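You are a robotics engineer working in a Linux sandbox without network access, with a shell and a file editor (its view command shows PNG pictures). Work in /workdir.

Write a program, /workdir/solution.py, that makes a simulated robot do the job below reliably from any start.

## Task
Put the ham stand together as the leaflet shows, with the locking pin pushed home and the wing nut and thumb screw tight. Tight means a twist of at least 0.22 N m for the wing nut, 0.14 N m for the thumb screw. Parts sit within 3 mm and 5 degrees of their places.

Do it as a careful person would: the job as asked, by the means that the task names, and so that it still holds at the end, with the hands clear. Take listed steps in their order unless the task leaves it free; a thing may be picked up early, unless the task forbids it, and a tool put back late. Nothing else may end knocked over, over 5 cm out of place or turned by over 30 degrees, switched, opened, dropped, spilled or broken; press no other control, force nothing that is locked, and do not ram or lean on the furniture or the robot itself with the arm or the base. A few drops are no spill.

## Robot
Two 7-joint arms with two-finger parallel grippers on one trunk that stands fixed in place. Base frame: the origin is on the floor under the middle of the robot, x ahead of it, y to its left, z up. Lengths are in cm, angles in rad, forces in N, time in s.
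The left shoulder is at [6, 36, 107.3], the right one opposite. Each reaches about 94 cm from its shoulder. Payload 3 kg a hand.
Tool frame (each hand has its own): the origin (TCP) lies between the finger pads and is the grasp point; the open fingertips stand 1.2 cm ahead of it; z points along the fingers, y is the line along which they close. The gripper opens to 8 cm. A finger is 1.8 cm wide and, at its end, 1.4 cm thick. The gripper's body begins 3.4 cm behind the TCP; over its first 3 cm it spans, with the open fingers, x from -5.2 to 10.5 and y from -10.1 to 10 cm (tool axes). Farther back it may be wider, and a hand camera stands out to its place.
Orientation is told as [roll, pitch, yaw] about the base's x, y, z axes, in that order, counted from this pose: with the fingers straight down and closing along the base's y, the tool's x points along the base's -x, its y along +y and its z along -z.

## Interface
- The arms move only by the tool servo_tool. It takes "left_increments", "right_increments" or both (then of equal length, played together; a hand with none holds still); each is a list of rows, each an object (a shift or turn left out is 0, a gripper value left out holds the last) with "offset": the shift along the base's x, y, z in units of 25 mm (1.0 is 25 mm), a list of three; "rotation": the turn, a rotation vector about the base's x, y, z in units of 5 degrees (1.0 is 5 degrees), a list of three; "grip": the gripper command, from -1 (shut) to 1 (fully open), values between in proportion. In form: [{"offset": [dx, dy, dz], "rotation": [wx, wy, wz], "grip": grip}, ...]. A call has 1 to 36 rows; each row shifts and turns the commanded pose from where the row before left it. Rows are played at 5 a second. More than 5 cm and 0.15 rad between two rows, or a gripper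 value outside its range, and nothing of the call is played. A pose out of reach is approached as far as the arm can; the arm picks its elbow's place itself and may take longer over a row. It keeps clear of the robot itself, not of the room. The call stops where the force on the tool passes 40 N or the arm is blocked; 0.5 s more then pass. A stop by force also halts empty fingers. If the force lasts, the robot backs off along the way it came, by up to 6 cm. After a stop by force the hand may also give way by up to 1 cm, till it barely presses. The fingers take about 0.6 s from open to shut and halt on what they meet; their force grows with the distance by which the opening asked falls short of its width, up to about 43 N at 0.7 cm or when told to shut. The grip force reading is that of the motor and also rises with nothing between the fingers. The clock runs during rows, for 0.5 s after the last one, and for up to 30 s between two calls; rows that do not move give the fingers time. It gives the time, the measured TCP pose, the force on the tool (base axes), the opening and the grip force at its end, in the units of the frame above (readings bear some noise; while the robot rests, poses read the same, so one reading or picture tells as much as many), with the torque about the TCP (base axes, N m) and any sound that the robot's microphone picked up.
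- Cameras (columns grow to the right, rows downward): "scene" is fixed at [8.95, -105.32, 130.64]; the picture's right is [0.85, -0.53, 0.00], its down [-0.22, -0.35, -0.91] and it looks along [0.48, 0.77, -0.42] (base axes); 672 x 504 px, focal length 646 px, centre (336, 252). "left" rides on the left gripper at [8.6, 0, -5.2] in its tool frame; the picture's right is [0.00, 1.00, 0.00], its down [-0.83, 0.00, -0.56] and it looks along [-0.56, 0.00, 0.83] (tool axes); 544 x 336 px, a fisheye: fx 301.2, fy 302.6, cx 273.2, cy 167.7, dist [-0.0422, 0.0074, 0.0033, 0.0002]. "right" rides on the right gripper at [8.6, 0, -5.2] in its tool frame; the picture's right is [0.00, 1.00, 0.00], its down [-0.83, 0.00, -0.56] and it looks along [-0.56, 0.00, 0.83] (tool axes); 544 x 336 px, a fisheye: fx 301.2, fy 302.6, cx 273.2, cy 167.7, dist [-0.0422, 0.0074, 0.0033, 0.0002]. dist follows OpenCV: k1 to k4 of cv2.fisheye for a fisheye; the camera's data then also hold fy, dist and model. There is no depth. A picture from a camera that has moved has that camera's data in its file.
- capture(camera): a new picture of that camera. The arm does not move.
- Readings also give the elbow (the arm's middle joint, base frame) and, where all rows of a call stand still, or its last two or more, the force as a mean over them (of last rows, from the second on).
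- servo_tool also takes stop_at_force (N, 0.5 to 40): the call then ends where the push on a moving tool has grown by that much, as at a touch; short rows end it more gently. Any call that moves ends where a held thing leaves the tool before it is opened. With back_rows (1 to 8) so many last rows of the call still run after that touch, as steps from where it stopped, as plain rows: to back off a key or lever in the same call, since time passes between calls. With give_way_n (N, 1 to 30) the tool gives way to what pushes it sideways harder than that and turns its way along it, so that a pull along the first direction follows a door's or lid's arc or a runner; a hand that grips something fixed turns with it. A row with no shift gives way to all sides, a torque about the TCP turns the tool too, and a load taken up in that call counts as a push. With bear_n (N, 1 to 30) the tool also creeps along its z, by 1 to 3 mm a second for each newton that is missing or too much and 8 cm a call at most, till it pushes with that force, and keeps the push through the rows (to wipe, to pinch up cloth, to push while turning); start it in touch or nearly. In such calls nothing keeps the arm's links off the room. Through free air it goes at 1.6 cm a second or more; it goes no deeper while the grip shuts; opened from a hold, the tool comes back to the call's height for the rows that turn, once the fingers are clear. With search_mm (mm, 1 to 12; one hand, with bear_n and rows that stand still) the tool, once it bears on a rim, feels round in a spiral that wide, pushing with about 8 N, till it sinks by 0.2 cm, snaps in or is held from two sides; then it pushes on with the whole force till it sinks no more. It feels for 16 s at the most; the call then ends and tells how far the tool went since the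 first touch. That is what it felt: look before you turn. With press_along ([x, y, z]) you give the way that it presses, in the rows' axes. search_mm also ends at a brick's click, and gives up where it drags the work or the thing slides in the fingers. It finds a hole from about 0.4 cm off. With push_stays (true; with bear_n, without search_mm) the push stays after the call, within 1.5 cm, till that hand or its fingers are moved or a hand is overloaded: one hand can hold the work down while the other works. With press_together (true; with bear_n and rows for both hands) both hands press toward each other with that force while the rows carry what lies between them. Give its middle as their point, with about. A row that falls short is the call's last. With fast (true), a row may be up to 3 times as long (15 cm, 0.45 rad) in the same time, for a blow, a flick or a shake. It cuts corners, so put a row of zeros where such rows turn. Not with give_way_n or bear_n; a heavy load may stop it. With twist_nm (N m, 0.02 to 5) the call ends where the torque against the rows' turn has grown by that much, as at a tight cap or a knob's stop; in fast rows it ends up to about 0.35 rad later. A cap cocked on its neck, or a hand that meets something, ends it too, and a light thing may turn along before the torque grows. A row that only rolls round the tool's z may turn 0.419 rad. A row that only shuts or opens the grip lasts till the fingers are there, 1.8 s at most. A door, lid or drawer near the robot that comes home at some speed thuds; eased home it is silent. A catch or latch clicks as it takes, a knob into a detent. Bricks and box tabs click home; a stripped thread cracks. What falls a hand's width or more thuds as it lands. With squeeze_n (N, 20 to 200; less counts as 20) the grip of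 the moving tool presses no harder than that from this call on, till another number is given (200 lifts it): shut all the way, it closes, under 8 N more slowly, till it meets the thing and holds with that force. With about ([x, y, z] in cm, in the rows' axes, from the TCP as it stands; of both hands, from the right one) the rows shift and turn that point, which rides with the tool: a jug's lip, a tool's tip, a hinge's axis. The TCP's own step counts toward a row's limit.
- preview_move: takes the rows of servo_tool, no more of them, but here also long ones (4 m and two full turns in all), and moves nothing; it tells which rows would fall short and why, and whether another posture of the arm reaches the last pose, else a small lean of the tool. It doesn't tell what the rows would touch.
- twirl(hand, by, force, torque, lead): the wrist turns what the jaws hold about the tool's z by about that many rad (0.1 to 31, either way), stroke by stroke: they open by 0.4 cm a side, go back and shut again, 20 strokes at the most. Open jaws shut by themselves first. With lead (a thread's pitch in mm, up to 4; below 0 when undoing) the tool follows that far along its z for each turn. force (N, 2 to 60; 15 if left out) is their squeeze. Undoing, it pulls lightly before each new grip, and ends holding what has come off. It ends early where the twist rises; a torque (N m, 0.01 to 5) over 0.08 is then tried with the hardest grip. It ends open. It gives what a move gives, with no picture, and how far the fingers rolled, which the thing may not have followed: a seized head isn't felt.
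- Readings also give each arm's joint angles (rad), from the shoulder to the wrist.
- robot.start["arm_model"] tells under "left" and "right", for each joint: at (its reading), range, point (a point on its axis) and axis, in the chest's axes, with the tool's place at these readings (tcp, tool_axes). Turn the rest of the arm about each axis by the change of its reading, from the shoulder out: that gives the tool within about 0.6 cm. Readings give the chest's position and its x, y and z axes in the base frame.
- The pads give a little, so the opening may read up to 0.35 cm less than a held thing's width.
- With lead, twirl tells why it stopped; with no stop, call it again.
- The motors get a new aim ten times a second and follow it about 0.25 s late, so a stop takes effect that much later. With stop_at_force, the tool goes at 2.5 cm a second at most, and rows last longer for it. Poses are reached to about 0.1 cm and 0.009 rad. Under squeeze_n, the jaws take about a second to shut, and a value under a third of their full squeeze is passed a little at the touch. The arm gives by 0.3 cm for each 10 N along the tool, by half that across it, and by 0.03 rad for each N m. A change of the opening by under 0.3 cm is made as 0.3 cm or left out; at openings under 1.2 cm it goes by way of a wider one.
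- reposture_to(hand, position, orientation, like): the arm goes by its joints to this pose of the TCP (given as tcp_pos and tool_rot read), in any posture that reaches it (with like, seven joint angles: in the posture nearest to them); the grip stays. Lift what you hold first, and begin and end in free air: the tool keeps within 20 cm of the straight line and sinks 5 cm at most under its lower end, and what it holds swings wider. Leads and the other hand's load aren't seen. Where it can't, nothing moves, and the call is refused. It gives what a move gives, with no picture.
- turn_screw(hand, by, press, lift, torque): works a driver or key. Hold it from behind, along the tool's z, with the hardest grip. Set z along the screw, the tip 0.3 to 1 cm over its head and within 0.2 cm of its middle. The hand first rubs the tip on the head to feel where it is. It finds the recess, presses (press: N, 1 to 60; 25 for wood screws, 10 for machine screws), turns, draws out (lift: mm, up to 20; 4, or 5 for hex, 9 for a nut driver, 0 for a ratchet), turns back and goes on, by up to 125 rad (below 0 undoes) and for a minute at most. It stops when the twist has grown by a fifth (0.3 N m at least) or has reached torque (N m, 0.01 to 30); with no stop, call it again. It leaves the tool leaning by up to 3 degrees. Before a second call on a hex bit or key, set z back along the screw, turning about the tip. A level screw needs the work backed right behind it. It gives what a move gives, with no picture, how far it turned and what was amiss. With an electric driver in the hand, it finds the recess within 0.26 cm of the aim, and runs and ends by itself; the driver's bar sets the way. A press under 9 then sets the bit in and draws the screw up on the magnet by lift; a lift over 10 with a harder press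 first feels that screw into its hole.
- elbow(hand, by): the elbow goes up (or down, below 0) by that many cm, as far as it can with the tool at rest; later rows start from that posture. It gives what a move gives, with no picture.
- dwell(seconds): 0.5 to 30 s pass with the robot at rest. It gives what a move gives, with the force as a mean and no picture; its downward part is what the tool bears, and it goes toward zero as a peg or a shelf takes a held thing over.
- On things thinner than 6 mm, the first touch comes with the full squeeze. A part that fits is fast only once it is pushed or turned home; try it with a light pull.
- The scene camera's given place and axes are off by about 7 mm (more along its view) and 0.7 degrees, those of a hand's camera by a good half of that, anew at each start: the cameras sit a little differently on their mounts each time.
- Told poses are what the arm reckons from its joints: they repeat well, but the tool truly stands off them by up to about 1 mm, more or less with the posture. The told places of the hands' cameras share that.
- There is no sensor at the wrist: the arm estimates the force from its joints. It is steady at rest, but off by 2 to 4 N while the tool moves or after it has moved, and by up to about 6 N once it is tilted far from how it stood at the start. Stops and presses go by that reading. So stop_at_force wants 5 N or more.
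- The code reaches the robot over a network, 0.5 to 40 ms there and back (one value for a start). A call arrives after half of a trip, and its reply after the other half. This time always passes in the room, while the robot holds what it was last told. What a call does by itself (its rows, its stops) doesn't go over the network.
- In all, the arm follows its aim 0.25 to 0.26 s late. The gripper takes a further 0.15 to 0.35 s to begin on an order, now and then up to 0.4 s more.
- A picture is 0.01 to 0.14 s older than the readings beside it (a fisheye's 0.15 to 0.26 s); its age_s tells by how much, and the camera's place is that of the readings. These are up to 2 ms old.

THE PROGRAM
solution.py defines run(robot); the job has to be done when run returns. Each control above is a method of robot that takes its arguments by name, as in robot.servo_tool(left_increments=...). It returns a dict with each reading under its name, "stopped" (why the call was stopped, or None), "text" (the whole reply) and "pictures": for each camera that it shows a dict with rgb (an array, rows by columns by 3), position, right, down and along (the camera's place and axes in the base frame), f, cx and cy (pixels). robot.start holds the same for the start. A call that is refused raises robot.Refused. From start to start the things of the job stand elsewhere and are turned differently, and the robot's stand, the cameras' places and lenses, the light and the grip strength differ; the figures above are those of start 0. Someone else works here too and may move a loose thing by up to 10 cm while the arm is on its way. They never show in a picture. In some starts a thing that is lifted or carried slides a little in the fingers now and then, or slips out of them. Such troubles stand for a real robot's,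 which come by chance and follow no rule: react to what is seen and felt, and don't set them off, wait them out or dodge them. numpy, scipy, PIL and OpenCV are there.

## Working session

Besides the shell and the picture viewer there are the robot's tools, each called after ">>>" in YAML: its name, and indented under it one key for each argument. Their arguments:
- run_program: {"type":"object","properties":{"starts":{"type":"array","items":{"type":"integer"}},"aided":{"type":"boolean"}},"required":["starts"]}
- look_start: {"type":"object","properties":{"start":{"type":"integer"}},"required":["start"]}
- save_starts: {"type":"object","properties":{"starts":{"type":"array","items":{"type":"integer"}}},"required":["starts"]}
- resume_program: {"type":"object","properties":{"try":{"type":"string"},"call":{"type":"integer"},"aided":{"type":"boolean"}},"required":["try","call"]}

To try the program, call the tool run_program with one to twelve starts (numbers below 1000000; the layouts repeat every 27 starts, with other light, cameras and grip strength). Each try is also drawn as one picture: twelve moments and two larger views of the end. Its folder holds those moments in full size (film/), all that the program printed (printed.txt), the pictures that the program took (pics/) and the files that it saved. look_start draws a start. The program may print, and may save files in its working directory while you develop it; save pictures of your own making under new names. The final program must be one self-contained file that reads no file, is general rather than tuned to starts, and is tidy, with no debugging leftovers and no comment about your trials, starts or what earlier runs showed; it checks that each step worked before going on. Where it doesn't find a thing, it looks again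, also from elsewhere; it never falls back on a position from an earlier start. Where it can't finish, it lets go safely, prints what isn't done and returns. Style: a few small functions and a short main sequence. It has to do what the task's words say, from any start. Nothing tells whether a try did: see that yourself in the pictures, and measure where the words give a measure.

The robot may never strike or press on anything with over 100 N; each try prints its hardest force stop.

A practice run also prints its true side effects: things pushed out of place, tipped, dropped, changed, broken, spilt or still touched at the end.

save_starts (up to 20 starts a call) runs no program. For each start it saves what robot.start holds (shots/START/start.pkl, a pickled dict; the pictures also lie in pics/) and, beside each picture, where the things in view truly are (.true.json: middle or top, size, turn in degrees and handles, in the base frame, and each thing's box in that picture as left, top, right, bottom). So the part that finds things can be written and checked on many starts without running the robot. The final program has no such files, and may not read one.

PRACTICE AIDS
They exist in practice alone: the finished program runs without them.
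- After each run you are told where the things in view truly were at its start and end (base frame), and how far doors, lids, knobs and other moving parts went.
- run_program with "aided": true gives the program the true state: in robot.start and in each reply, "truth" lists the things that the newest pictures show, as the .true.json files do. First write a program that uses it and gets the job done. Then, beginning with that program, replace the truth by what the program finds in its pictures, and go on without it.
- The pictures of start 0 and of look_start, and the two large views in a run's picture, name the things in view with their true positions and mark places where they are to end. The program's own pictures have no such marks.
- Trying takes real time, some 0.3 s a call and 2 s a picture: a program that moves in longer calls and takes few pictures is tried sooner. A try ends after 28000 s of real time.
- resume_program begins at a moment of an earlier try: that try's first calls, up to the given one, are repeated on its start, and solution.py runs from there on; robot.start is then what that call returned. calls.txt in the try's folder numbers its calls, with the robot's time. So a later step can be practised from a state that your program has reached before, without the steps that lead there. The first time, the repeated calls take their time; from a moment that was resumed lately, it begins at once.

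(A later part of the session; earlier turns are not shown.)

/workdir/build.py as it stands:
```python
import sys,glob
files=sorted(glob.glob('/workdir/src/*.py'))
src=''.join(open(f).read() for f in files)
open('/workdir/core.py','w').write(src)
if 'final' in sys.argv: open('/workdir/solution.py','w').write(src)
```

```bash
cd /workdir && cat src/g_steps.py
```

```text
# ---------------------------------------------------------------- carrying

# Tool poses with the lowest edge of the shut fingertips at the origin.
TIPS = np.array([turn(Z, yaw) @ turn(Y, tilt) @ DOWN @ shift(.7 * np.sign(tilt), 0, -1.25) for yaw in range(0, 360, 20) for tilt in range(-60, 61, 15)])


def opening(tool, width, things):
    """The opening of the jaws round a width that leaves most room on both sides of the fingers."""
    def tightness(wide):
        rooms = [clearance(carry(tool, hand_points(wide))[None], [thing], far=1.)[0] for thing in things] + [(wide - width) / 2 - .1]
        return np.exp(-np.array(rooms) / .15).sum() - wide / 100

    return min(np.minimum(8, width + np.array([.6, .8, 1.1, 1.5, 2])), key=tightness)


def level(part):
    """Of the like poses of a lying round part, takes the one whose line of closing is level."""
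    axis = part.pose[:3, 2]
    if part.shape.fold == ROUND and abs(axis[2]) < .95:
        across = unit(np.cross(Z, axis))
        part.pose = pose(part.pose[:3, 3], np.c_[np.cross(across, axis), across, axis])


def seize(bench, arm, part, grasp):
    """Shuts the jaws on a part, after a look at it from close by, with the fingertips just clear of what it lies on."""
    arm.aim = part
    arm.shunned.append(part.pose @ grasp.tool)
    things = bench.obstacles(arm)
    arm.grip(opening(part.pose @ grasp.tool, grasp.width, things))
    arm.travel(part.pose @ grasp.tool @ shift(z=-grasp.back), things)
    bench.check(arm, part, on_top(.25, np.degrees(.25 / part.shape.radius)))
    tool = part.pose @ grasp.tool
    bench.approach(arm, tool @ shift(z=-grasp.back))
    arm.move(tool @ shift(z=-2), step=.7)
    arm.move(tool, step=.5, stop_at_force=10)
    if apart(arm.tool, tool)[0] > .5:
        raise Trouble('the hand met something on its way to the ' + part.name)
    depths = np.arange(-.1, grasp.sink + .01, .05)
    rooms = clearances(tool @ [shift(z=depth) for depth in depths], hand_points(grasp.width), bench.obstacles(arm, part), .2)
    arm.settle(tool @ shift(z=depths[np.argmax(rooms + depths / 4)]))
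    arm.grip(0, squeeze_n=200)
    if abs(arm.width + .08 - grasp.width) > .4:
        raise Trouble('the jaws missed the ' + part.name)


def take(bench, leg, part):
    """Takes hold of a part by the grasp of a leg."""
    arm, grasp = leg.arm, leg.grasp
    bench.park(bench.other(arm))
    if arm.swung > 1:
        bench.park(arm)
    part.pose = visit(arm, part.shape, leg.source, [grasp], bench.obstacles(arm, part))[1][0]
    seize(bench, arm, part, grasp)
    arm.held, arm.hold, arm.leg = part, inv(arm.tool) @ part.pose, leg._replace(source=Stop(part.pose, LIFT), grasp=righted(grasp))
    arm.hold[1, 3] -= (arm.hold @ grasp.tool)[1, 3]
    arm.hold = turn(X, grasp.skew) @ arm.hold


def refit_held(bench, arm, views):
    """Refits the held part; it has slid in the jaws only if it then agrees clearly better with the pictures."""
    shown = sum(view.outline(arm.held, bench.things.values())[3].sum() for view in views)
    best, = bench.measure({arm.held: in_hand(arm, .3)}, views)
    for loose in () if arm.leg.grasp.blind else (1.2, 4):
        least = max(SEEN if arm.held.shape.radius < 3 else FAINT, best + .05 + 8 / (shown + 1))
        score, = bench.measure({arm.held: in_hand(arm, loose)}, views, least)
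        best = score if score >= least else best


def pick(bench, leg, part):
    take(bench, leg, part)
    leg.arm.move(shift(*leg.source.way) @ leg.arm.tool, step=.7)
    refit_held(bench, leg.arm, [View(leg.arm)])


def withdraw(bench, arm, part):
    """Opens the jaws and draws the hand back from a part."""
    arm.held = None
    arm.grip(opening(arm.tool, arm.width + .1, bench.obstacles(arm)))
    points = carry(inv(arm.tool) @ part.pose, part.shape.skin)
    arm.move(arm.tool @ shift(z=min(-3.5, points[abs(points[:, 0]) < 2.2, 2].min(initial=0) - 2.5)), step=1)


def align(bench, arm, receiver, place, way):
    """Moves the held part to a way before a place on a receiver, by the look of both; tells that place.

    If the way is level, the other hand's camera looks on from the side, where it has room.
    """
    part, watchers = arm.held, [arm]
    if abs(unit(way)[2]) < .5:
        with contextlib.suppress(NoWay):
            watchers.append(bench.look(bench.other(arm), part.pose[:3, 3], 18, side=8 * receiver.pose[:3, 0] + 4 * unit(way)).arm)
    for least in (FAINT, 0):
        views = [View(watcher) for watcher in watchers]
        refit_held(bench, arm, views)
        steep, loose = max(.1, -views[0].camera[2, 2]), in_place(receiver)
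        if bench.measure({receiver: steep * loose}, views)[0] < least and bench.measure({receiver: 2 * loose}, views, 1)[0] < least:
            raise Trouble('the %s is not where it was' % receiver.name)
        bench.approach(arm, shift(*way) @ receiver.pose @ place @ inv(arm.hold), step=.5)
    return receiver.pose @ place


def hover(bench, arm, stop, receiver, over):
    """Brings the held part so far over a stop and tells where it is to go."""
    place = inv(receiver.pose) @ visit(arm, arm.held.shape, stop, [arm.leg.grasp], bench.obstacles(arm))[1][0]
    bench.travel(arm, shift(*stop.way) @ receiver.pose @ place @ inv(arm.hold))
    return align(bench, arm, receiver, place, unit(stop.way) * (over + .3))


def lower(arm, goal, over):
    """Lowers the held part to a pose, feeling round if it lands on a rim; once it is well in, it may fall the rest of the way."""
    def height():
        return (arm.held.pose - goal)[2, 3]

    arm.settle(shift(z=over + .2) @ goal @ inv(arm.hold))
    if arm.move(shift(z=-.1) @ goal @ inv(arm.hold), step=.2, stop_at_force=6):
        arm.bear(-Z, 5)
        if height() > max(.15, over - .5):
            arm.bear(-Z, 6, rows=2, search_mm=3)
        if height() > .3:
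            arm.move(shift(z=-.1 - height()) @ arm.tool, step=.2, stop_at_force=8)
    if height() > max(.45, .6 * over):
        arm.move(shift(z=over + 1 - height()) @ arm.tool, step=.4)
        raise Trouble('the %s does not go down' % arm.held.name)
    arm.held.pose = goal


def put_down(bench, arm, stop):
    """Leaves the held part at a stop on the board, the base or the table, and sees how it has come to rest."""
    part = arm.held
    top = min((bench.things[name] for name in ('board', 'base')), key=lambda top: clearance(stop.pose[None, None, :3, 3], [top], far=50.))
    if part.name in HOLDERS and apart(stop.pose, top.pose @ HOLDERS[part.name])[0] < .5:
        lower(arm, hover(bench, arm, stop, top, part.shape.stroke), part.shape.stroke)
    else:
        goal = hover(bench, arm, stop, top, .6)
        arm.move(shift(z=-.1) @ goal @ inv(arm.hold), step=.2, stop_at_force=6)
        part.pose = goal
    withdraw(bench, arm, part)
    if bench.measure({part: spread((.2, .2, .1), np.degrees(.2 / part.shape.radius))}, [View(arm)])[0] < SEEN + .04:
        locate(bench, part, [], [part.pose])


def stops_for(bench, part):
    """Where a part can wait."""
    board, base = bench.things['board'], bench.things['base']
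    tops = [(board, [(x, y, 1.4) for x in (-14, -7, 0, 7, 14) for y in (-11, -4, 3)]),
            (base, [(x, y, 2.8) for x in (-18, -8, 0, 8) for y in (-5.6, 5.6)] + [(0, 0, 2.32), (8, 0, 2.8)])]
    return waysides(part.shape, tops, bench.obstacles(None, part))


def move_aside(bench, part, suits):
    """Takes a loose part to a stop far from the base where it suits; tells whether there is one."""
    level(part)
    for stop in sorted(stops_for(bench, part), key=lambda stop: -apart(stop.pose, bench.things['base'].pose)[0]):
        leg = plan(bench.arms, part.shape, Stop(part.pose, LIFT), stop, [], bench.obstacles(None, part), bench.arms)
        if leg.cost < 15 and suits(Thing(part.name, part.shape, stop.pose)):
            pick(bench, leg, part)
            put_down(bench, leg.arm, stop)
            return True
    return False


def make_room(bench, part, target, leg_for, limit):
    """Moves a loose neighbour away if a part can then be carried at a cost under a limit; tells whether it did."""
    def suits(ghost):
        return clearance(points, [ghost], far=9.)[0] > 8 and leg_for(rest + [ghost]).cost < limit

    points = np.vstack([carry(at, part.shape.skin) for at in (part.pose, target.pose)])[None]
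    loose = [bench.things[name] for name in bench.to_do() if name != part.name]
    for other in sorted(loose, key=lambda other: clearance(points, [other], far=30.))[:3]:
        rest = [thing for thing in bench.obstacles(None, part) if thing is not other]
        if leg_for(rest).cost < limit and move_aside(bench, other, suits):
            return True
    return False


def drag(bench, things, strokes, newtons):
    """Draws the shut fingertips, bearing down, along the first stroke that has room: a spot and a way.  Tells whether one has."""
    for spot, way in strokes:
        tools = shift(*spot + .2 * Z) @ TIPS
        costs = np.array([np.max([tool_costs(arm, shift(*share * way) @ tools, -SLACK, LIFT, things) for share in np.linspace(0, 1, 4)], 0)
                          for arm in bench.arms])
        if costs.min() < 30:
            side, best = np.unravel_index(costs.argmin(), costs.shape)
            arm = bench.arms[side]
            bench.park(bench.other(arm))
            arm.grip(0)
            bench.travel(arm, shift(*LIFT) @ tools[best])
            arm.move(tools[best], step=.5, stop_at_force=8)
            arm.bear(-Z, newtons)
            arm.follow(between([arm.tool, shift(*way) @ arm.tool], .4), bear_n=newtons, press_along=list(-Z))
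            arm.move(shift(*LIFT) @ arm.tool, step=.7)
            return True
    return False


def dislodge(bench, part):
    """Drags a part that the jaws cannot take to a less crowded spot, rather not over an edge; tells whether it could."""
    def cost(way):
        under = clearance((low + way - .4 * Z)[None], things)[0]
        crowd = np.mean(clearance((room + low + way)[:, None], things) < 0)
        return 60 * crowd + 3 * (under > 0) + np.linalg.norm(way) / 4 + 2 * dice.random()

    things, dice = bench.obstacles(None, part), np.random.default_rng(next(bench.rounds))
    points = carry(part.pose, part.shape.skin)
    low, top = np.r_[part.middle[:2], points[:, 2].min()][None], points[points[:, 2] > points[:, 2].max() - .15].mean(0)
    reach = part.shape.radius + 2.5
    room = np.vstack([lathe((r, z), n=16) for r, z in ((reach / 2, .5), (reach, .5), (reach, 2), (4, 6), (7, 10), (7, 20))])
    ways = [length * turn(Z, yaw)[:3, 0] for yaw in range(0, 360, 15) for length in (3, 5, 8, 11)]
    least = min(0, clearance(points[None] + .3 * Z, things)[0]) - .1
    ways = [way for way in ways if clearance(points + .3 * Z + np.linspace(0, way, 20)[:, None], things).min() > least
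            and carry(inv(bench.first[0]), top + way)[1] > min(-12, carry(inv(bench.first[0]), top)[1])]
    return drag(bench, things, [(top, way) for way in sorted(ways, key=cost)[:30]], 6)


def fetch(bench, part, target, hands):
    """Gets a part into one of the hands by a grasp that suits its target, with stops on the way if need be; tells the arm."""
    def leg_for(things):
        return plan(bench.arms, part.shape, Stop(part.pose, LIFT), target, stops_for(bench, part), things, hands)

    for _ in range(5):
        level(part)
        leg = leg_for(bench.obstacles(None, part))
        if leg.cost > 25 and make_room(bench, part, target, leg_for, leg.cost - 12):
            continue
        if not leg.arm:
            raise Trouble('there is no way to grasp the %s and carry it to its place' % part.name)
        pick(bench, leg, part)
        if leg.target is target:
            return leg.arm
        put_down(bench, leg.arm, leg.target)
    raise Trouble('the %s gets no nearer to its place' % part.name)
```

```bash
cd /workdir && cat src/h_job.py
```

```text
# ---------------------------------------------------------------- the steps

PITCH, THREAD = .125, .8                            # how far the threads lead in a turn, and the screw's in all
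BINDING, NUT_TWIST, SCREW_TWIST = .36, .42, .3      # N m
ASTRIDE, WRING = 5.4, 32                            # the opening round the wing nut, and the degrees of a last stroke
# Degrees by which the jaws lag behind the nut's wings, their width then and a cost: behind the wings, on their tips, on the hub.
PURCHASES = [(55, 1.5, 0), (42, 1.5, 0), (23, 3.7, 1), (16, 3.8, 2), (8, 3.9, 12), (80, 1.5, 25), (105, 1.5, 30)]
KEY = shift(-13.5, 0, 6.75)
FAR, NEAR, PLAY = 76.5, -8.75, 8
STUD = [Grasp(shift(-.6, 0, 21.35 + abs(tilt) / 110) @ turn(Z, yaw) @ turn(Y, tilt) @ DOWN, .62, 3.5, abs(tilt) / 10)
        for yaw in range(0, 360, 30) for tilt in (-15, 0, 15)]
LEANS = [turn(Z, yaw) @ turn(Y, tilt) @ turn(Z, roll) @ DOWN for yaw in range(45, 121, 15) for tilt in (30, 45, 60) for roll in (0, 180)]
PROPS = np.array([shift(-13.5, 3.2 - carry(lean, box(-.9, .9, -1.4, 1.4, 0, 1.25))[:, 1].min(), 6) @ lean for lean in LEANS])


def inspect(bench, arm, part, out=0., pushed=.08):
    """Checks by eye that a part is seated on its receiver, which may have been pushed so far; in doubt, from more sides."""
    views, receiver, nut = [View(arm)], bench.things[LEAFLET[part.name][1]], part.shape is NUT
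    loose = spread((.12, .12, .2), (1, 1, 6)) if nut else spread(.15, np.degrees(.1 / part.shape.radius))
    for part.pose in [part.pose] * 3:
        if nut:
            part.pose = max([(bench.measure({part: loose}, views)[0], part.pose) for part.pose in part.pose @ turns(24)[:12]], key=first_of)[1]
        score, _ = bench.measure({part: loose, receiver: on_top(pushed, 4 * pushed)}, views)
        if score > (SURE + .04 - .04 * len(views) if nut else SEEN) and seated(bench, part, out):
            return
        if len(views) < 3:
            views.append(bench.look(arm, part.middle, 14 + part.shape.radius, views))
    raise Trouble('the %s is not in its place' % part.name)


def target_of(bench, part):
    """The stop at which a part is let go: its place, but the washer falls the last bit down its stud."""
    kind, goal = part.shape, place_of(bench, part)
    return Stop(goal @ shift(z=.35 * (kind is WASHER)), goal[:3, 2] * (kind.stroke + 1.2), 0, 2 * ROUND if kind is NUT else None, True)


def offer(bench, part, hands=None):
    """Brings a part before its place; tells the arm and the place."""
    target = target_of(bench, part)
    arm = fetch(bench, part, target, hands or bench.arms)
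    return arm, hover(bench, arm, target, bench.things[LEAFLET[part.name][1]], part.shape.stroke)


def stand_in(bench, part):
    """Stands a part in or on the part that takes it."""
    if not seated(bench, part):
        arm, goal = offer(bench, part)
        lower(arm, goal, part.shape.stroke)
        part.pose = goal @ shift(z=(inv(goal) @ place_of(bench, part))[2, 3])
        withdraw(bench, arm, part)
        inspect(bench, arm, part)


def base_path(bench):
    """Poses by which the base slides to the table's near edge if it stands far off, or with its socket by the leaflet."""
    base = bench.things['base'].pose
    board = flat(bench.first[0], base[2, 3])
    backward = base[:3, 0] @ board[:3, 0] < 0
    goal = board @ shift(38.4 if backward else 40, NEAR) @ turn(Z, 178.5 if backward else 1.5)
    far, step = np.linalg.norm((base @ KEY)[:2, 3] - bench.arms[1].chain.points[0, :2]) > FAR, gap(base, goal)
    if 'upright' in bench.done or bench.slides > 1 or not (far or backward) or apart(base @ KEY, goal @ KEY)[0] < 1.3:
        return []
    return [nudge(base, k * step) for k in np.linspace(0, 1, int(np.linalg.norm(step * (1, 1, 0, 0, 0, 20)) / .7) + 2)]


def slide_base(bench, path):
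    """Slides the base along a path with the right fingers as a key in its socket; the left camera sees how it lags.

    The key is turned ahead by its play, and it is shut before it comes out, lest the base should hang on it.
    """
    def key(lag=0.):
        return KEY @ turn(Z, yaw + lag) @ DOWN

    base, (watcher, arm) = bench.things['base'], bench.arms
    swept = [Thing('base', BASE, at) for at in path[1:]]
    for part in [bench.things[name] for name in bench.to_do()]:
        if clearance(carry(part.pose, part.shape.skin)[None], swept)[0] < .5 and clearance(carry(part.pose, part.shape.skin)[None], [base])[0] > .3:
            move_aside(bench, part, lambda ghost: clearance(carry(ghost.pose, ghost.shape.skin)[None], swept)[0] > 2)
    yaw = min((90, -90), key=lambda yaw: arm.chain.solve(path @ KEY @ turn(Z, yaw) @ DOWN)[1].max())
    lag = PLAY * np.sign((inv(path[0] @ KEY) @ path[-1] @ KEY)[1, 3])
    bench.park(arm)
    bench.travel(watcher, bench.first[0] @ shift(-2, -14, 34) @ DOWN)
    arm.grip(2)
    bench.travel(arm, shift(z=4) @ base.pose @ key())
    bench.check(arm, base, on_top())
    arm.move(shift(z=2) @ base.pose @ key(), step=.5)
    try:
        if arm.move(base.pose @ key(), step=.3, stop_at_force=8):
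            raise Trouble('the fingers do not go into the socket')
        for piece in np.array_split(np.array(path[1:] + path[-1:] * 8), len(path) // 8 + 2):
            stopped = arm.follow(between([arm.tool, *piece @ key(lag)], .7))
            views, found = [View(watcher)], []
            for guess in range(-24, 25, 6):
                base.pose = flat(arm.tool @ inv(key(guess)), base.pose[2, 3])
                found.append((bench.measure({base: on_top(.7, 3)}, views)[0], base.pose))
            score, base.pose = max(found, key=first_of)
            if stopped or score < SEEN:
                raise Trouble('the base does not slide')
            lag = heading(arm.tool @ inv(base.pose @ key()))
        bench.slides += 1
    finally:
        arm.grip(0)
        arm.move(shift(z=4) @ arm.tool, step=.7)


def cornered(bench, part):
    """Whether a small part lies so close before the board that the jaws can hardly take it, and the board can still give way."""
    board = bench.things['board'].pose
    x, y, _ = carry(inv(board), part.middle)
    if part.shape.radius > 3 or abs(x) > 21 or y > -12.5 or (inv(bench.first[0]) @ board)[1, 3] > 1:
        return False
    level(part)
    return all(visit(arm, part.shape, Stop(part.pose, LIFT), part.shape.grasps, bench.obstacles(None, part))[0].min() > 7 for arm in bench.arms)


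def shove_board(bench):
    """Pushes the board back a little with both open fingers on its front edge."""
    board = bench.things['board'].pose
    tools = np.array([board @ shift(x, -14, 1.65) @ turn(Z, yaw) @ DOWN for x in range(-4, 4) for yaw in (90, -90)])
    costs = [tool_costs(arm, tools, 8 - SLACK, LIFT, bench.obstacles()) + abs(carry(inv(board), tools[:, :3, 3])[:, 0] + 1) for arm in bench.arms]
    side, best = np.unravel_index(np.argmin(costs), np.shape(costs))
    arm, tool = bench.arms[side], tools[best]
    bench.park(bench.other(arm))
    arm.grip(8)
    bench.travel(arm, shift(*LIFT) @ tool)
    if not arm.move(tool, step=.5, stop_at_force=8):
        arm.move(shift(*2.8 * board[:3, 1]) @ tool, step=.1, stop_at_force=20)
    arm.move(shift(*LIFT - .3 * board[:3, 1]) @ arm.tool, step=.7)


def push_home(bench, arm, pin, firmly):
    """Pushes the held pin along its hole, ever harder and at last firmly; where it meets the rim, it tries again a little aside."""
    base, place = bench.things['base'], like_place(bench, pin)
    for most, aside in itertools.product((19, 24), (Z / 4, X / 4, -X / 4, -Z / 4, 0 * Z)):
        for force in (10, 15, 19, 24, 28):
            left = [np.inf, offset(bench, pin)[0]]
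            while -1.5 < left[-1] < left[-2] - .25 and (force <= most or left[-1] < 4.2):
                arm.bear(-place_of(bench, pin)[:3, 2], force, rows=6)
                left.append(offset(bench, pin)[0])
            if left[-1] < .2 and force >= firmly:
                return
        if offset(bench, pin)[0] < 4.2:
            return
        arm.settle(base.pose @ shift(*aside) @ place @ shift(z=PIN.stroke + .6) @ inv(arm.hold))
    arm.move(base.pose @ place @ shift(z=PIN.stroke + 1.5) @ inv(arm.hold), step=.3)
    raise Trouble('the pin does not go in')


def brace(bench, arm, keep_out):
    """Holds the stand against the pin's push: down by the upright's stud, or else with shut fingers behind the socket.

    Tells whether the hand presses down.
    """
    upright, things = bench.things['upright'], bench.obstacles(arm) + [keep_out]
    costs, _ = visit(arm, UPRIGHT, Stop(upright.pose, LIFT), STUD, things)
    if costs.min() < 30:
        seize(bench, arm, upright, STUD[costs.argmin()])
        arm.bear(-Z, 20, rows=10, push_stays=True)
        return True
    tools = bench.things['base'].pose @ PROPS
    costs = tool_costs(arm, shift(*.3 * upright.pose[:3, 1]) @ tools, -SLACK, LIFT / 2, things)
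    if np.isinf(costs.min()):
        raise Trouble('the %s hand has no room to hold the stand' % arm.side)
    arm.grip(0)
    bench.travel(arm, tools[costs.argmin()] @ shift(z=-BACK))
    arm.move(tools[costs.argmin()], step=.3, stop_at_force=7)
    return False


def lock(bench, pin):
    """Pushes the pin home with the hand on the socket's side while the other one holds the stand down."""
    if seated(bench, pin, -.1):
        return
    arm, helper = bench.arms[::1 if bench.things['base'].pose[1, 0] < 0 else -1]
    if seated(bench, pin, PIN.stroke - 1):
        level(pin)
        leg = plan([arm], PIN, Stop(pin.pose, Z / 10), Stop(place_of(bench, pin), Z / 10), [], bench.obstacles(None, pin), [arm])
        if not leg.arm:
            raise Trouble('there is no way to grasp the pin')
        take(bench, leg, pin)
    else:
        _, goal = offer(bench, pin, [arm])
        arm.move(goal @ shift(z=PIN.stroke - .3) @ inv(arm.hold), step=.2, stop_at_force=6)
    pressing = brace(bench, helper, arm.body(bench.things['base'].pose @ like_place(bench, pin) @ inv(arm.hold)))
    push_home(bench, arm, pin, 19 if pressing else 28)
    withdraw(bench, arm, pin)
    if pressing:
        helper.bear(-Z, 2, rows=4)
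    withdraw(bench, helper, bench.things['upright'])
    pin.pose = pin.pose @ shift(z=max(0, -offset(bench, pin)[0]))
    inspect(bench, helper, pin, -.04, .25 if pressing else .4)


def leave_on_thread(bench, arm, part, out):
    """Lets the held part go only if it bears on its thread, no farther out than so much."""
    arm.bear(-Z, 5, rows=10)
    if offset(bench, part)[0] > out + .1:
        arm.bear(-Z, 6, rows=2, search_mm=3)
    if not .3 < offset(bench, part)[0] < out + .4:
        arm.move(shift(z=part.shape.stroke + 1 - offset(bench, part)[0]) @ arm.tool, step=.4)
        raise Trouble('the %s does not meet its thread' % part.name)
    withdraw(bench, arm, part)
    inspect(bench, arm, part, out)


def turning_room(bench, part, reach, leans, counts):
    """The arm that can best turn a part from above, its tool's pose on the seat as a stroke begins, and the stroke in degrees."""
    options = []
    for arm, lean in itertools.product(bench.arms, leans):
        tools = np.array([shift(z=reach) @ turn(Z, -yaw) @ turn(Y, lean) @ DOWN for yaw in range(0, 360, 10)])
        costs = tool_costs(arm, place_of(bench, part) @ tools, part.shape.grasps[0].width + .7, Z * part.shape.stroke, bench.obstacles(None, part))
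        for first, count in itertools.product(range(len(tools)), counts):
            options.append((np.roll(costs, -first)[:count + 1].max() + 25 / count + abs(lean) / 4, arm, tools[first], 10 * count))
    cost, *best = min(options, key=first_of)
    if np.isinf(cost):
        raise Trouble('no hand has room to turn the ' + part.name)
    return best


def straddle(bench, arm, part, first, width):
    """Brings the open jaws round a part that stands on its thread."""
    def tool():
        return place_of(bench, part) @ shift(z=max(0, offset(bench, part)[0])) @ first

    receiver = bench.things[LEAFLET[part.name][1]]
    bench.park(bench.other(arm))
    arm.grip(width)
    bench.travel(arm, tool() @ shift(z=-3))
    bench.check(arm, receiver, in_place(receiver))
    bench.approach(arm, tool(), step=.7)
    return tool


def wring(arm, torque):
    """Shuts the jaws and turns on in small steps; tells whether the twist has got up to a torque, or has long stayed close to it."""
    idle, twists = arm.twist(4), [0]
    arm.grip(0, squeeze_n=200)
    while arm.width > 1 and len(twists) * 4 <= WRING and min(twists[-2:]) < torque and not arm.roll(4):
        twists.append(arm.twist(2) - idle)
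    return min(twists[-2:]) >= torque or np.convolve(twists, np.ones(3) / 3).max() > .78 * torque


def run_down(bench, nut):
    """Turns the wing nut down its stud, stroke by stroke, till it binds or should have."""
    arm, first, arc = turning_room(bench, nut, 1.7, (0, 10, -10), (6, 8, 10))
    tool, left, stopped = straddle(bench, arm, nut, first, ASTRIDE), offset(bench, nut)[0], ''
    while left > -.2 and (not stopped or 'left the tool' in stopped):
        stopped = arm.roll(arc, [jaws(0)], squeeze_n=34, twist_nm=BINDING)
        turned = heading(tool() @ inv(arm.tool))
        left -= PITCH * max(turned, 20) / 360
        nut.pose = place_of(bench, nut) @ shift(z=max(left, 0))
        arm.roll(-turned, [jaws(ASTRIDE)], [row_for(nudge(arm.tool, np.r_[0 * Z, np.radians(turned) * Z]), tool())])
    withdraw(bench, arm, nut)
    inspect(bench, arm, nut, NUT.stroke - .2)


def tighten(bench, nut):
    """Takes the wing nut where the jaws have the best purchase on it, leaning away from the collar if need be, and wrings it."""
    place, things = place_of(bench, nut), bench.obstacles(None, nut)
    spin, options = heading(inv(place) @ nut.pose), []
    for arm, (lag, width, cost) in itertools.product(bench.arms, PURCHASES):
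        tools = np.array([shift(z=1) @ turn(Z, spin + side + lag) @ turn(Y, lean) @ turn(X, cant) @ DOWN @ shift(z=-.7)
                          for side in (90, -90) for lean in range(-30, 31, 10) for cant in (-12, 0, 12)])
        costs = np.max([tool_costs(arm, place @ turn(Z, -yaw) @ tools, wide - SLACK, Z / 10, things)
                        for yaw, wide in ((0, ASTRIDE), (0, width), (WRING, width), (WRING, ASTRIDE))], 0)
        options += zip(costs + cost + 6 * np.arccos(-tools[:, 2, 2].clip(-1, 1)), itertools.repeat(arm), tools)
    cost, arm, first = min(options, key=first_of)
    if np.isinf(cost):
        raise Trouble('no hand has room to tighten the wing nut')
    arm.shunned.append(straddle(bench, arm, nut, first, ASTRIDE)())
    tight = wring(arm, NUT_TWIST)
    arm.grip(ASTRIDE)
    withdraw(bench, arm, nut)
    inspect(bench, arm, nut, .15 if tight else NUT.stroke - .2)
    return tight


def spin_on(bench, nut):
    """Sets the wing nut on the stud and turns it down till it is tight."""
    if not seated(bench, nut, NUT.stroke - .2):
        arm, goal = offer(bench, nut)
        arm.settle(goal @ shift(z=NUT.stroke + .2) @ inv(arm.hold))
        leave_on_thread(bench, arm, nut, NUT.stroke - .2)
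    for _ in range(5):
        run_down(bench, nut)
        if seated(bench, nut, .15) and (tighten(bench, nut) or tighten(bench, nut)):
            return
    raise Trouble('the wing nut does not get tight')


def drive_in(bench, screw):
    """Stands the thumb screw in the collar's boss and turns it down till it is tight."""
    def twirl():
        stopped = arm.note(arm.robot.twirl(hand=arm.side, by=31, force=20, torque=SCREW_TWIST, lead=10 * PITCH))['stopped']
        arm.roll(min(0, arm.wrist_room()[1] - WRING - 10))
        return stopped

    if not seated(bench, screw, THREAD + .3):
        arm, goal = offer(bench, screw)
        lower(arm, goal @ shift(z=THREAD), SCREW.stroke - THREAD)
        leave_on_thread(bench, arm, screw, THREAD + .3)
    arm, first, _ = turning_room(bench, screw, 3.6, (0,), (20,))
    straddle(bench, arm, screw, first @ turn(Z, 100), 4.2)
    if not any(twirl() and wring(arm, SCREW_TWIST) for _ in range(8)):
        raise Trouble('the thumb screw does not get tight')
    screw.pose = place_of(bench, screw)
    withdraw(bench, arm, screw)
    inspect(bench, arm, screw)


STEPS = {PIN: lock, NUT: spin_on, SCREW: drive_in}


# ---------------------------------------------------------------- the job

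ATTEMPTS = 7


def shed(bench, arm):
    """Puts what a hand holds back where it was, or else down at a free stop, or else just down."""
    part, grasp = arm.held, arm.leg.grasp._replace(tool=inv(arm.hold))
    arm.leg = arm.leg._replace(grasp=grasp)
    stops = (stop for stop in [arm.leg.source] + stops_for(bench, part)
             if visit(arm, part.shape, stop, [grasp], bench.obstacles(arm))[0][0] < np.inf)
    for stop in itertools.islice(stops, 3):
        with contextlib.suppress(Trouble):
            put_down(bench, arm, stop)
        if not arm.held:
            return
    with contextlib.suppress(NoWay):
        bench.travel(arm, shift(*LIFT) @ arm.leg.source.pose @ inv(arm.hold))
    arm.move(shift(z=TABLE - carry(part.pose, part.shape.corners)[:, 2].min()) @ arm.tool, step=.3, stop_at_force=6)


def let_go(bench):
    """After trouble: frees the hands and draws them back."""
    for arm in sorted(bench.arms, key=lambda arm: bool(arm.held)):
        with contextlib.suppress(Trouble, arm.robot.Refused):
            if arm.held and not seated(bench, arm.held, max(0, arm.held.shape.stroke - 1)):
                shed(bench, arm)
        arm.held = None
        if arm.tool[2, 3] < TABLE + 34:
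            arm.grip(opening(arm.tool, arm.width, bench.known.values()))
            arm.move(arm.tool @ shift(z=-3.5), step=.7, stop_at_force=15)
    bench.park_both()


def install(bench, name):
    STEPS.get(LEAFLET[name][0], stand_in)(bench, bench.things[name])
    bench.done.append(name)
    for arm in bench.arms:
        arm.shunned.clear()


def work(bench, doubted):
    """Looks at everything and does what is left; tells whether nothing was."""
    take_stock(bench, doubted)
    left, path = bench.to_do(), base_path(bench)
    if path:
        return slide_base(bench, path)
    for name in left:
        if cornered(bench, bench.things[name]):
            return shove_board(bench)
        install(bench, name)
    return not left


def run(robot):
    bench, rounds, doubted = Bench(robot), collections.Counter(), None
    while rounds[len(bench.done)] < ATTEMPTS:
        rounds[len(bench.done)] += 1
        try:
            if work(bench, doubted):
                break
            doubted = None
        except (Trouble, robot.Refused) as trouble:
            print('Trouble:', trouble)
            doubted = next(iter(bench.to_do()), None)
            let_go(bench)
    bench.park_both()
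    print('Not done: ' + ', '.join(bench.to_do()) if bench.to_do() else 'The ham stand is together.')
```

```bash
cd /workdir && python build.py && cp sol_drag.py solution.py && cat smoke.py && OMP_NUM_THREADS=1 timeout 400 python smoke.py 8 2>&1 | tail -15; cat src/d_see.py
```

```text
"offline smoke test of solution.py through the dv wrapper: smoke.py START"
import sys,os; sys.path.insert(0,'/workdir')
s=int(sys.argv[1]); os.makedirs('/tmp/w_start%d'%s,exist_ok=True); os.chdir('/tmp/w_start%d'%s)
from fake import *
import warnings; warnings.simplefilter('ignore')
core.rough_fit=lambda*a:0
_s=core.seize
def seize(b,arm,p,g): arm.robot.r.want=g.width; _s(b,arm,p,g)
core.seize=seize
_f=Fake.servo_tool
def servo(s,**k):
    if k.get('bear_n') and 'bench' in CUR:
        for a in CUR['bench'].arms:
            if a.held and a.side+'_increments' in k and a.held.name in('pin','wing nut','thumb screw'):
                d=offset(CUR['bench'],a.held)[0]-dict(p=0,w=.9,t=.8)[a.held.name[0]]
                for _ in range(4): _f(s,**{a.side+'_increments':[dict(offset=list(np.array(k['press_along'])*d/10))]})
    return _f(s,**k)
Fake.servo_tool=servo
import dv
Arm.twist=lambda a,n:float(n==2)
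core.take_stock=lambda b,*a:b.things or (seed(b,s%27),b.fences())
exec(open('/workdir/solution.py').read()); run(Fake(s%27))
120 Traceback (most recent call last):
  File "/workdir/dv.py", line 54, in run
    try: f(robot)
         ~^^^^^^^
  File "<string>", line 34, in run
  File "/workdir/core.py", line 1316, in pick
    take(bench, leg, part)
    ~~~~^^^^^^^^^^^^^^^^^^
  File "/workdir/core.py", line 1296, in take
    if arm.swung > 1:
       ^^^^^^^^^
AttributeError: 'NoneType' object has no attribute 'swung'

120 clock 0 real 82


# ---------------------------------------------------------------- seeing

FAINT, UNSEEN, SEEN, SURE = .22, .26, .32, .42
DICE = np.random.default_rng(0).normal(size=(1500, 6)) * np.linspace(0, 1, 1500)[:, None] ** .15


class View:
    """A picture from a hand's camera, taken at rest."""

    def __init__(self, arm):
        arm.note(arm.robot.dwell(seconds=.5))
        self.lens = arm.robot.capture(camera=arm.side)['pictures'][arm.side]
        self.arm, self.tool, self.error = arm, arm.tool, np.zeros(6)
        self.blinds = [Thing('finger', FINGER_SOLID, arm.tool @ finger) for finger in fingers(arm.width)]
        self.image = cv2.GaussianBlur(255 * (self.lens['rgb'].astype(np.float32) / 255) ** 1.5, (0, 0), .7)
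        self.size = np.array(self.image.shape[1::-1])
        self.discount([])

    @property
    def camera(self):
        return nudge(self.tool @ self.arm.mount, self.error) if self.error.any() else self.tool @ self.arm.mount

    def project(self, x, y, z):
        """The columns and rows of points that are given in the camera's frame."""
        lens, r = self.lens, np.sqrt(x * x + y * y) + 1e-6
        angle = np.arctan2(r, z)
        square, bent = np.minimum(angle, 1.3) ** 2, 0
        for k in lens['dist'][::-1]:
            bent = (bent + float(k)) * square
        bent = (bent + 1) * angle / r
        return x * bent * float(lens['f']) + float(lens['cx']), y * bent * float(lens['fy']) + float(lens['cy'])

    def pixels(self, points):
        return np.stack(self.project(*carry(inv(self.camera), points).T), -1)

    def covers(self, points, margin):
        pixels = self.pixels(points)
        return ((pixels > -margin) & (pixels < self.size - 1 + margin)).all(-1)

    def sees(self, points, others):
        """Which of the points are in the picture and not hidden."""
        eye, seen = self.camera[:3, 3], self.covers(points, -4)
        rays = unit(points - eye)
        for other in list(others) + self.blinds:
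            to = other.middle - eye
            near = np.flatnonzero(seen & (to @ to - (rays @ to) ** 2 < other.shape.radius ** 2))
            if len(near):
                back = inv(other.pose)
                seen[near] = ~other.shape.hides(carry(back, points[near]), carry(back, eye))
        return seen

    def outline(self, thing, others=None):
        """The points of a thing's edges that it and the others don't hide, their pixels, the edges' normals and lengths."""
        rows = thing.shape.outline(carry(inv(thing.pose), self.camera[:3, 3]))
        if others is not None:
            rows = rows[self.sees(carry(thing.pose, rows[:, :3]), [other for other in others if other is not thing])]
        points = carry(thing.pose, rows[:, :3])
        pixels = self.pixels(points)
        along = (self.pixels(points + .01 * rows[:, 3:6] @ thing.pose[:3, :3].T) - pixels) * 100
        return points, pixels, unit(along)[:, ::-1] * (1, -1), np.linalg.norm(along, axis=1) * rows[:, 12]

    def offsets(self, pixels, normals, reach):
        """How far along each normal the picture has its edge, and how clear that is, from 0 to 1."""
        steps = np.arange(-reach - 1, reach + 1.01, .5)
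        lines = pixels[:, None] + steps[:, None] * normals[:, None]
        lines = [(lines + k * normals[:, None, ::-1] * (1, -1)).astype(np.float32) for k in (-1, 0, 1)]
        profile = np.mean([cv2.remap(self.image, line, None, cv2.INTER_LINEAR, borderMode=cv2.BORDER_REPLICATE) for line in lines], 0)
        slope = np.linalg.norm(profile[:, 2:] - profile[:, :-2], axis=2) / (2 * np.sqrt(profile.mean((1, 2)) + 8))[:, None]
        peak = (slope[:, 1:-1] >= slope[:, :-2]) & (slope[:, 1:-1] > slope[:, 2:])
        merit = peak * np.sqrt(slope[:, 1:-1]) * np.exp(-(steps[2:-2] / reach) ** 2)
        row, best = np.arange(len(pixels)), merit.argmax(1)
        a, b, c = (slope[row, best + k] for k in range(3))
        offset = steps[best + 2] + (.25 * (a - c) / np.minimum(a - 2 * b + c, -1e-6)).clip(-.5, .5)
        return offset, (merit[row, best] > 0) * (b > .12) * b / (b + .4)

    def discount(self, things):
        """Leaves what these things cover out of the edge maps; of a wide slab, only its rim."""
        self.maps, self.covered = {}, np.zeros(self.size[::-1], np.uint8)
        for thing in things + self.blinds:
            for body in thing.shape.bodies:
                corners = carry(thing.pose, body.hull.points)
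                if body.hull.area > 1000:
                    _, pixels, normals, lengths = self.outline(thing, [])
                    ends = pixels[:, None] + (lengths[:, None] * normals[:, ::-1] * (1, -1))[:, None] * [[-.5], [.5]]
                    cv2.polylines(self.covered, ends.round().astype(np.int32), False, 1, 2)
                elif self.covers(corners, 20).any():
                    rim = cv2.convexHull(self.pixels(corners).round().astype(np.int32))
                    cv2.polylines(cv2.fillConvexPoly(self.covered, rim, 1), [rim], True, 1, 2)

    def edge_maps(self, reach):
        """For eight directions: how much more of such an edge lies within reach of a pixel than is usual there."""
        if reach not in self.maps:
            rows, columns = np.gradient(self.image, axis=(0, 1))
            square = ((columns + 1j * rows) ** 2).sum(2) / (cv2.blur(self.image.mean(2), (9, 9)) + 8)
            slope, angle = np.sqrt(abs(square)).astype(np.float32), np.angle(square) / 2
            grid, across = np.mgrid[:self.size[1], :self.size[0]][::-1], np.array([np.cos(angle), np.sin(angle)])
            crest = np.all([slope >= cv2.remap(slope, *(grid + k * across).astype(np.float32), cv2.INTER_LINEAR) for k in (1, -1)], 0)
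            maps, crest = [], crest & (self.covered == 0)
            for way in np.arange(8) * np.pi / 8:
                edges = crest * (slope > .12) * slope / (slope + .4) * np.exp(-6 * np.sin(angle - way) ** 2)
                near = cv2.dilate(edges.astype(np.float32), cv2.getStructuringElement(cv2.MORPH_ELLIPSE, (2 * reach - 1,) * 2))
                maps.append(cv2.GaussianBlur(near, (0, 0), .3 + reach / 3) - .7 * cv2.GaussianBlur(near, (0, 0), 4 * reach) - .03)
            self.maps[reach] = np.pad((np.float16(maps) * (self.covered == 0))[:, 2:-2, 2:-2], ((0, 0), (2, 2), (2, 2)))
        return self.maps[reach]

    def matches(self, thing, steps, blur, count, others=None):
        """The edge maps' values at so many points of a thing's outline, after each of many small steps of it."""
        points, _, normals, lengths = self.outline(thing, others)
        if lengths.sum() < 20:
            return np.zeros((len(steps), 0), np.float32)
        picks = np.searchsorted(np.cumsum(lengths), np.arange(.5, count) / count * lengths.sum())
        points, ways = points[picks], np.round(np.arctan2(*normals[picks].T[::-1]) * 8 / np.pi).astype(np.int32) % 8
        back, (width, height) = inv(self.camera), map(int, self.size)
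        maps = self.edge_maps(int(np.clip(blur * self.lens['f'] / np.linalg.norm(carry(back, thing.middle)) + 1, 2, 5)))
        rates = np.concatenate([np.tile(np.eye(3)[:, None], (1, count, 1)), np.cross(np.eye(3)[:, None], points - thing.middle)])
        rates = np.concatenate([rates @ back[:3, :3].T, carry(back, points)[None]]).transpose(2, 0, 1)
        columns, rows = self.project(*np.c_[steps, np.ones(len(steps))].astype(np.float32) @ rates.astype(np.float32))
        columns, rows = ((at + .5).clip(0, most - 1).astype(np.int32) for at, most in ((columns, width), (rows, height)))
        return maps.take((ways * height + rows) * width + columns)


def merits(thing, steps, views, *options):
    """How strongly the pictures speak for a thing after each of many steps."""
    values = np.hstack([np.zeros((len(steps), 0), np.float32)] + [view.matches(thing, steps, *options) for view in views])
    return values.sum(1) / np.sqrt((values != 0).sum(1) + 40)


def search(shape, poses, spots, step, views, count):
    """So many different poses, out of all poses at all spots, in which a shape matches the pictures best."""
    found, best = [], []
    cells = np.unique(np.floor((spots - spots.min(0, initial=1e3)) / max(13, 1.2 * shape.radius)), axis=0, return_inverse=True)[1]
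    for near in (spots[cells == cell] for cell in set(cells)):
        seeing = [view for view in views if view.covers(near, 0).any()]
        for at in poses:
            scores = merits(Thing('', shape, shift(*near.mean(0)) @ at), np.c_[near - near.mean(0), 0 * near], seeing, .6 * step, 40)
            found += [(scores[k], near[k], at) for k in np.argsort(-scores)[:3]]
    for _, spot, at in sorted(found, key=first_of, reverse=True):
        if all(mismatch(shape, shift(*spot) @ at, other) > 2.5 * step for other in best):
            best.append(shift(*spot) @ at)
            if len(best) == count:
                break
    return best


def mismatch(shape, a, b):
    """How far at most the corners of a shape in one pose are from any in another."""
    corners = shape.corners[::1 + len(shape.corners) // 24]
    return np.linalg.norm(carry(a, corners)[:, None] - carry(b, shape.corners), axis=2).min(1).max()


def spread(shifts, turns, frame=np.eye(4)):
    """How far a pose may be off: cm along the axes of a frame and degrees about them."""
    return np.kron(np.eye(2), frame[:3, :3]) * np.r_[np.broadcast_to(shifts, 3), np.radians(np.broadcast_to(turns, 3))]


def rough_fit(thing, loose, views, others):
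    """Moves a thing, within its spread, to about where its edges match the pictures best."""
    x = np.zeros(6)
    for scale in (1.3, .6, .3):
        steps = scale * DICE
        scores = merits(thing, steps @ loose.T, views, .3 * scale * abs(loose[:3]).max(), 100, others) - .03 * ((x + steps) ** 2).sum(1)
        x += steps[scores.argmax()]
        thing.nudge(loose @ steps[scores.argmax()])


def fit(loose, views, others, reaches=(4, 3, 2, 1.5), calibrate=False):
    """Moves things, given with their spreads, until their edges lie on those in the pictures.

    Each outline may look a little swollen, and the cameras' mounts are fitted too if asked.
    Tells for each thing how well it agrees, from 0 to 1; one that is out of sight gets a middling score.
    """
    arms = list(dict.fromkeys(view.arm for view in views)) if calibrate else []
    spreads = dict(loose) | {view: spread(.04, .05) for view in views[len(views) == 1:]} | {arm: spread(.5, .6) for arm in arms}
    columns = {key: slice(6 * k, 6 * k + 6) for k, key in enumerate(spreads)}
    x, scores = np.zeros(6 * len(spreads) + len(loose)), np.full(len(loose), UNSEEN)
    for reach in reaches:
        parts = []
        for view, (k, thing) in itertools.product(views, enumerate(loose)):
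            points, pixels, normals, lengths = view.outline(thing, others)
            if len(points):
                pull = np.stack([((view.pixels(points + .01 * e) - pixels) * normals).sum(1) * 100 for e in np.eye(3)], 1)
                rates = np.zeros((len(points), len(x)))
                rates[:, -1 - k] = .6 * np.tanh(((pixels - pixels.mean(0)) * normals).sum(1) / 3)
                about_eye = -np.c_[pull, np.cross(points - view.camera[:3, 3], pull)]
                for key, rate in ((thing, np.c_[pull, np.cross(points - thing.middle, pull)]), (view, about_eye),
                                  (view.arm, about_eye @ np.kron(np.eye(2), view.tool[:3, :3]))):
                    if key in spreads:
                        rates[:, columns[key]] = rate @ spreads[key]
                parts.append((rates, *view.offsets(pixels, normals, reach), np.minimum(lengths / 4, 1), np.full(len(points), k)))
        if not parts:
            break
        rates, offsets, clear, lengths, owners = map(np.concatenate, zip(*parts))
        step = np.zeros(len(x))
        for _ in range(6):
            weights = clear * lengths / (1 + ((offsets - rates @ step) / (reach / 3)) ** 2) ** 2
            step = np.linalg.solve(rates.T @ (rates * weights[:, None]) + np.eye(len(x)), rates.T @ (weights * offsets) - x)
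        x[:-len(loose)] += step[:-len(loose)]
        for key in spreads:
            change = spreads[key] @ step[columns[key]]
            if key in loose:
                key.nudge(change)
            elif key in arms:
                key.mount = nudge(key.mount, change)
            else:
                key.error = key.error + change
        hits = clear * lengths * np.exp(-(offsets - rates @ step) ** 2)
        scores = (np.bincount(owners, hits, len(loose)) + 8 * UNSEEN) / (np.bincount(owners, lengths, len(loose)) + 8)
    for view in views:
        view.error = np.zeros(6)
    return scores
```

```bash
cd /workdir && cat /tmp/w_start8/trace.txt | cut -c1-220 | head -40
```

```text
  32    0   14    cal [0.5 0.5] boa bas
  42    0   33     fit@scrutinize v12 collar 0.50 d[0. 0. 0.] [0. 0. 0.] e
  42    0   38    close collar 0.5 [61.2 25.2 81.4]
  51    0   48     fit@scrutinize v15 wing nut 0.50 d[0. 0. 0.] [0. 0. 0.] e
  51    0   53    close wing nut 0.42 [81.8 19.6 85. ]
  60    0   59     fit@scrutinize v18 dish 0.50 d[0. 0. 0.] [0. 0. 0.] e
  60    0   59    close dish 0.42 [81.6 30.  83.7]
  67    0   60    cal [0.5 0.5 0.5 0.5 0.5 0.5 0.5 0.5 0.5 0.5 0.5 0.5] boa bas upr pin spi fir sec thu was col win dis
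  70    0   61    shut left 0.0 0.1 [0.0, 0.0, 0.0]
  74    0   61    bear left 6  [ 0. -0.  0.] [0. 0. 0.] [[0.0, 0.0, 0.0]] 
  75    0   61 DRAG way [-3.5  3.5  0. ] went [-3.54  3.54  0.  ] from z 87.16 tilt 0 [0.0, 0.0, 0.0] None
  86    0   63     fit@scrutinize v23 wing nut 0.50 d[0. 0. 0.] [0. 0. 0.] e
  86    0   69    close wing nut 0.5 [78.3 23.2 85. ]
  86    0   69 RESULT wing nut [] -> [] fit [77.3 23.1 84.4] tilt 119
  87    0   69    shut left 0.0 0.1 [0.0, 0.0, 0.0]
  91    0   70    bear left 6  [ 0.  0. -0.] [-0.  0. -0.] [[0.0, 0.0, 0.0]] 
  92    0   70 DRAG way [-2.6 -1.5  0. ] went [-2.6 -1.5  0. ] from z 87.29 tilt 45 [0.0, 0.0, 0.0] None
 103    0   71     fit@scrutinize v26 wing nut 0.50 d[0. 0. 0.] [0. 0. 0.] e
 103    0   77    close wing nut 0.5 [75.7 21.7 85. ]
 103    0   77 RESULT wing nut [] -> [] fit [74.7 21.6 84.4] tilt 119
 104    0   78    shut left 0.0 0.1 [0.0, 0.0, 0.0]
 107    0   78    bear left 6  [ 0.  0. -0.] [-0. -0.  0.] [[0.0, 0.0, 0.0]] 
 108    0   78 DRAG way [-2.9 -0.8  0. ] went [-2.9  -0.78  0.  ] from z 86.21 tilt 30 [0.0, 0.0, 0.0] None
 118    0   79     fit@scrutinize v29 thumb screw 0.50 d[0. 0. 0.] [0. 0. 0.] e
 118    0   80    close thumb screw 0.5 [54.6  3.3 80.4]
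 118    0   80 RESULT thumb screw [] -> [] fit [54.6  3.3 82.5] tilt 0
 120    0   82 Traceback (most recent call last):
  File "/workdir/dv.py", line 54, in run
    try: f(robot)
         ~^^^^^^^
  File "<string>", line 34, in run
  File "/workdir/core.py", line 1316, in pick
    take(bench, leg, part)
    ~~~~^^^^^^^^^^^^^^^^^^
  File "/workdir/core.py", line 1296, in take
    if arm.swung > 1:
       ^^^^^^^^^
AttributeError: 'NoneType' object has no attribute 'swung'

 120    0   82 clock 0 real 82
```

>>> run_program:
  starts: [8]
  aided: true

```text
start 8: the program ran to its end; ended at 923 s after 308 calls; force stops 1, the hardest at 40 N; side effects: none; picture: runs/046_start8/film.png
truly, at the start (base frame, cm): ham stand base middle [71.8, -19.3, 83.5], turned -91.0 degrees; upright arm middle [76.5, 27.7, 92.4], turned 44.0 degrees; locking pin middle [60.7, 17.0, 83.2], turned -90.0 degrees; cradle block middle [76.4, 17.5, 83.6], turned -90.0 degrees; cradle block middle [76.4, 9.5, 83.6], turned -90.0 degrees; steel spike middle [69.5, 7.5, 82.9], turned -90.0 degrees; drip dish middle [58.7, 32.5, 82.4], turned -90.0 degrees; hoof collar middle [67.0, 26.5, 85.3], turned -90.0 degrees; brass washer middle [58.5, 11.2, 82.4], turned -90.0 degrees; wing nut middle [71.1, 19.5, 82.1], turned 176.0 degrees; thumb screw middle [55.6, -6.9, 81.1], turned 174.0 degrees; coffee pot middle [64.0, 53.0, 90.0], turned -40.0 degrees; ham stand parts board middle [66.5, 22.0, 81.7], turned -90.0 degrees
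truly, at the end (base frame, cm): ham stand base middle [71.8, -19.3, 83.5], turned -91.0 degrees; upright arm middle [76.5, 27.7, 92.4], turned 44.0 degrees; locking pin middle [60.7, 17.0, 83.2], turned -90.0 degrees; cradle block middle [76.4, 17.5, 83.6], turned -90.0 degrees; cradle block middle [76.4, 9.4, 84.0], turned -89.0 degrees; steel spike middle [69.5, 7.5, 82.9], turned -90.0 degrees; drip dish middle [58.7, 32.5, 82.4], turned -90.0 degrees; hoof collar middle [67.0, 34.5, 85.3], turned -89.0 degrees; brass washer middle [72.1, 11.1, 81.6], turned 84.0 degrees; wing nut middle [71.0, 19.5, 82.2], turned 173.0 degrees; thumb screw middle [54.5, -7.1, 81.1], turned -125.0 degrees; coffee pot middle [64.0, 53.0, 90.0], turned -40.0 degrees; leaflet middle [65.1, -63.1, 93.3], turned -97.0 degrees
truly, parts that move: churro maker crank turns from 0 (shut) to 360 (open) degrees: 0 at the start, 0 to 0 on the way, 0 at the end; tomato mill crank turns from 0 (shut) to 360 (open) degrees: 0 at the start, 0 to 0 on the way, 0 at the end
308 clock 923 real 1116
```

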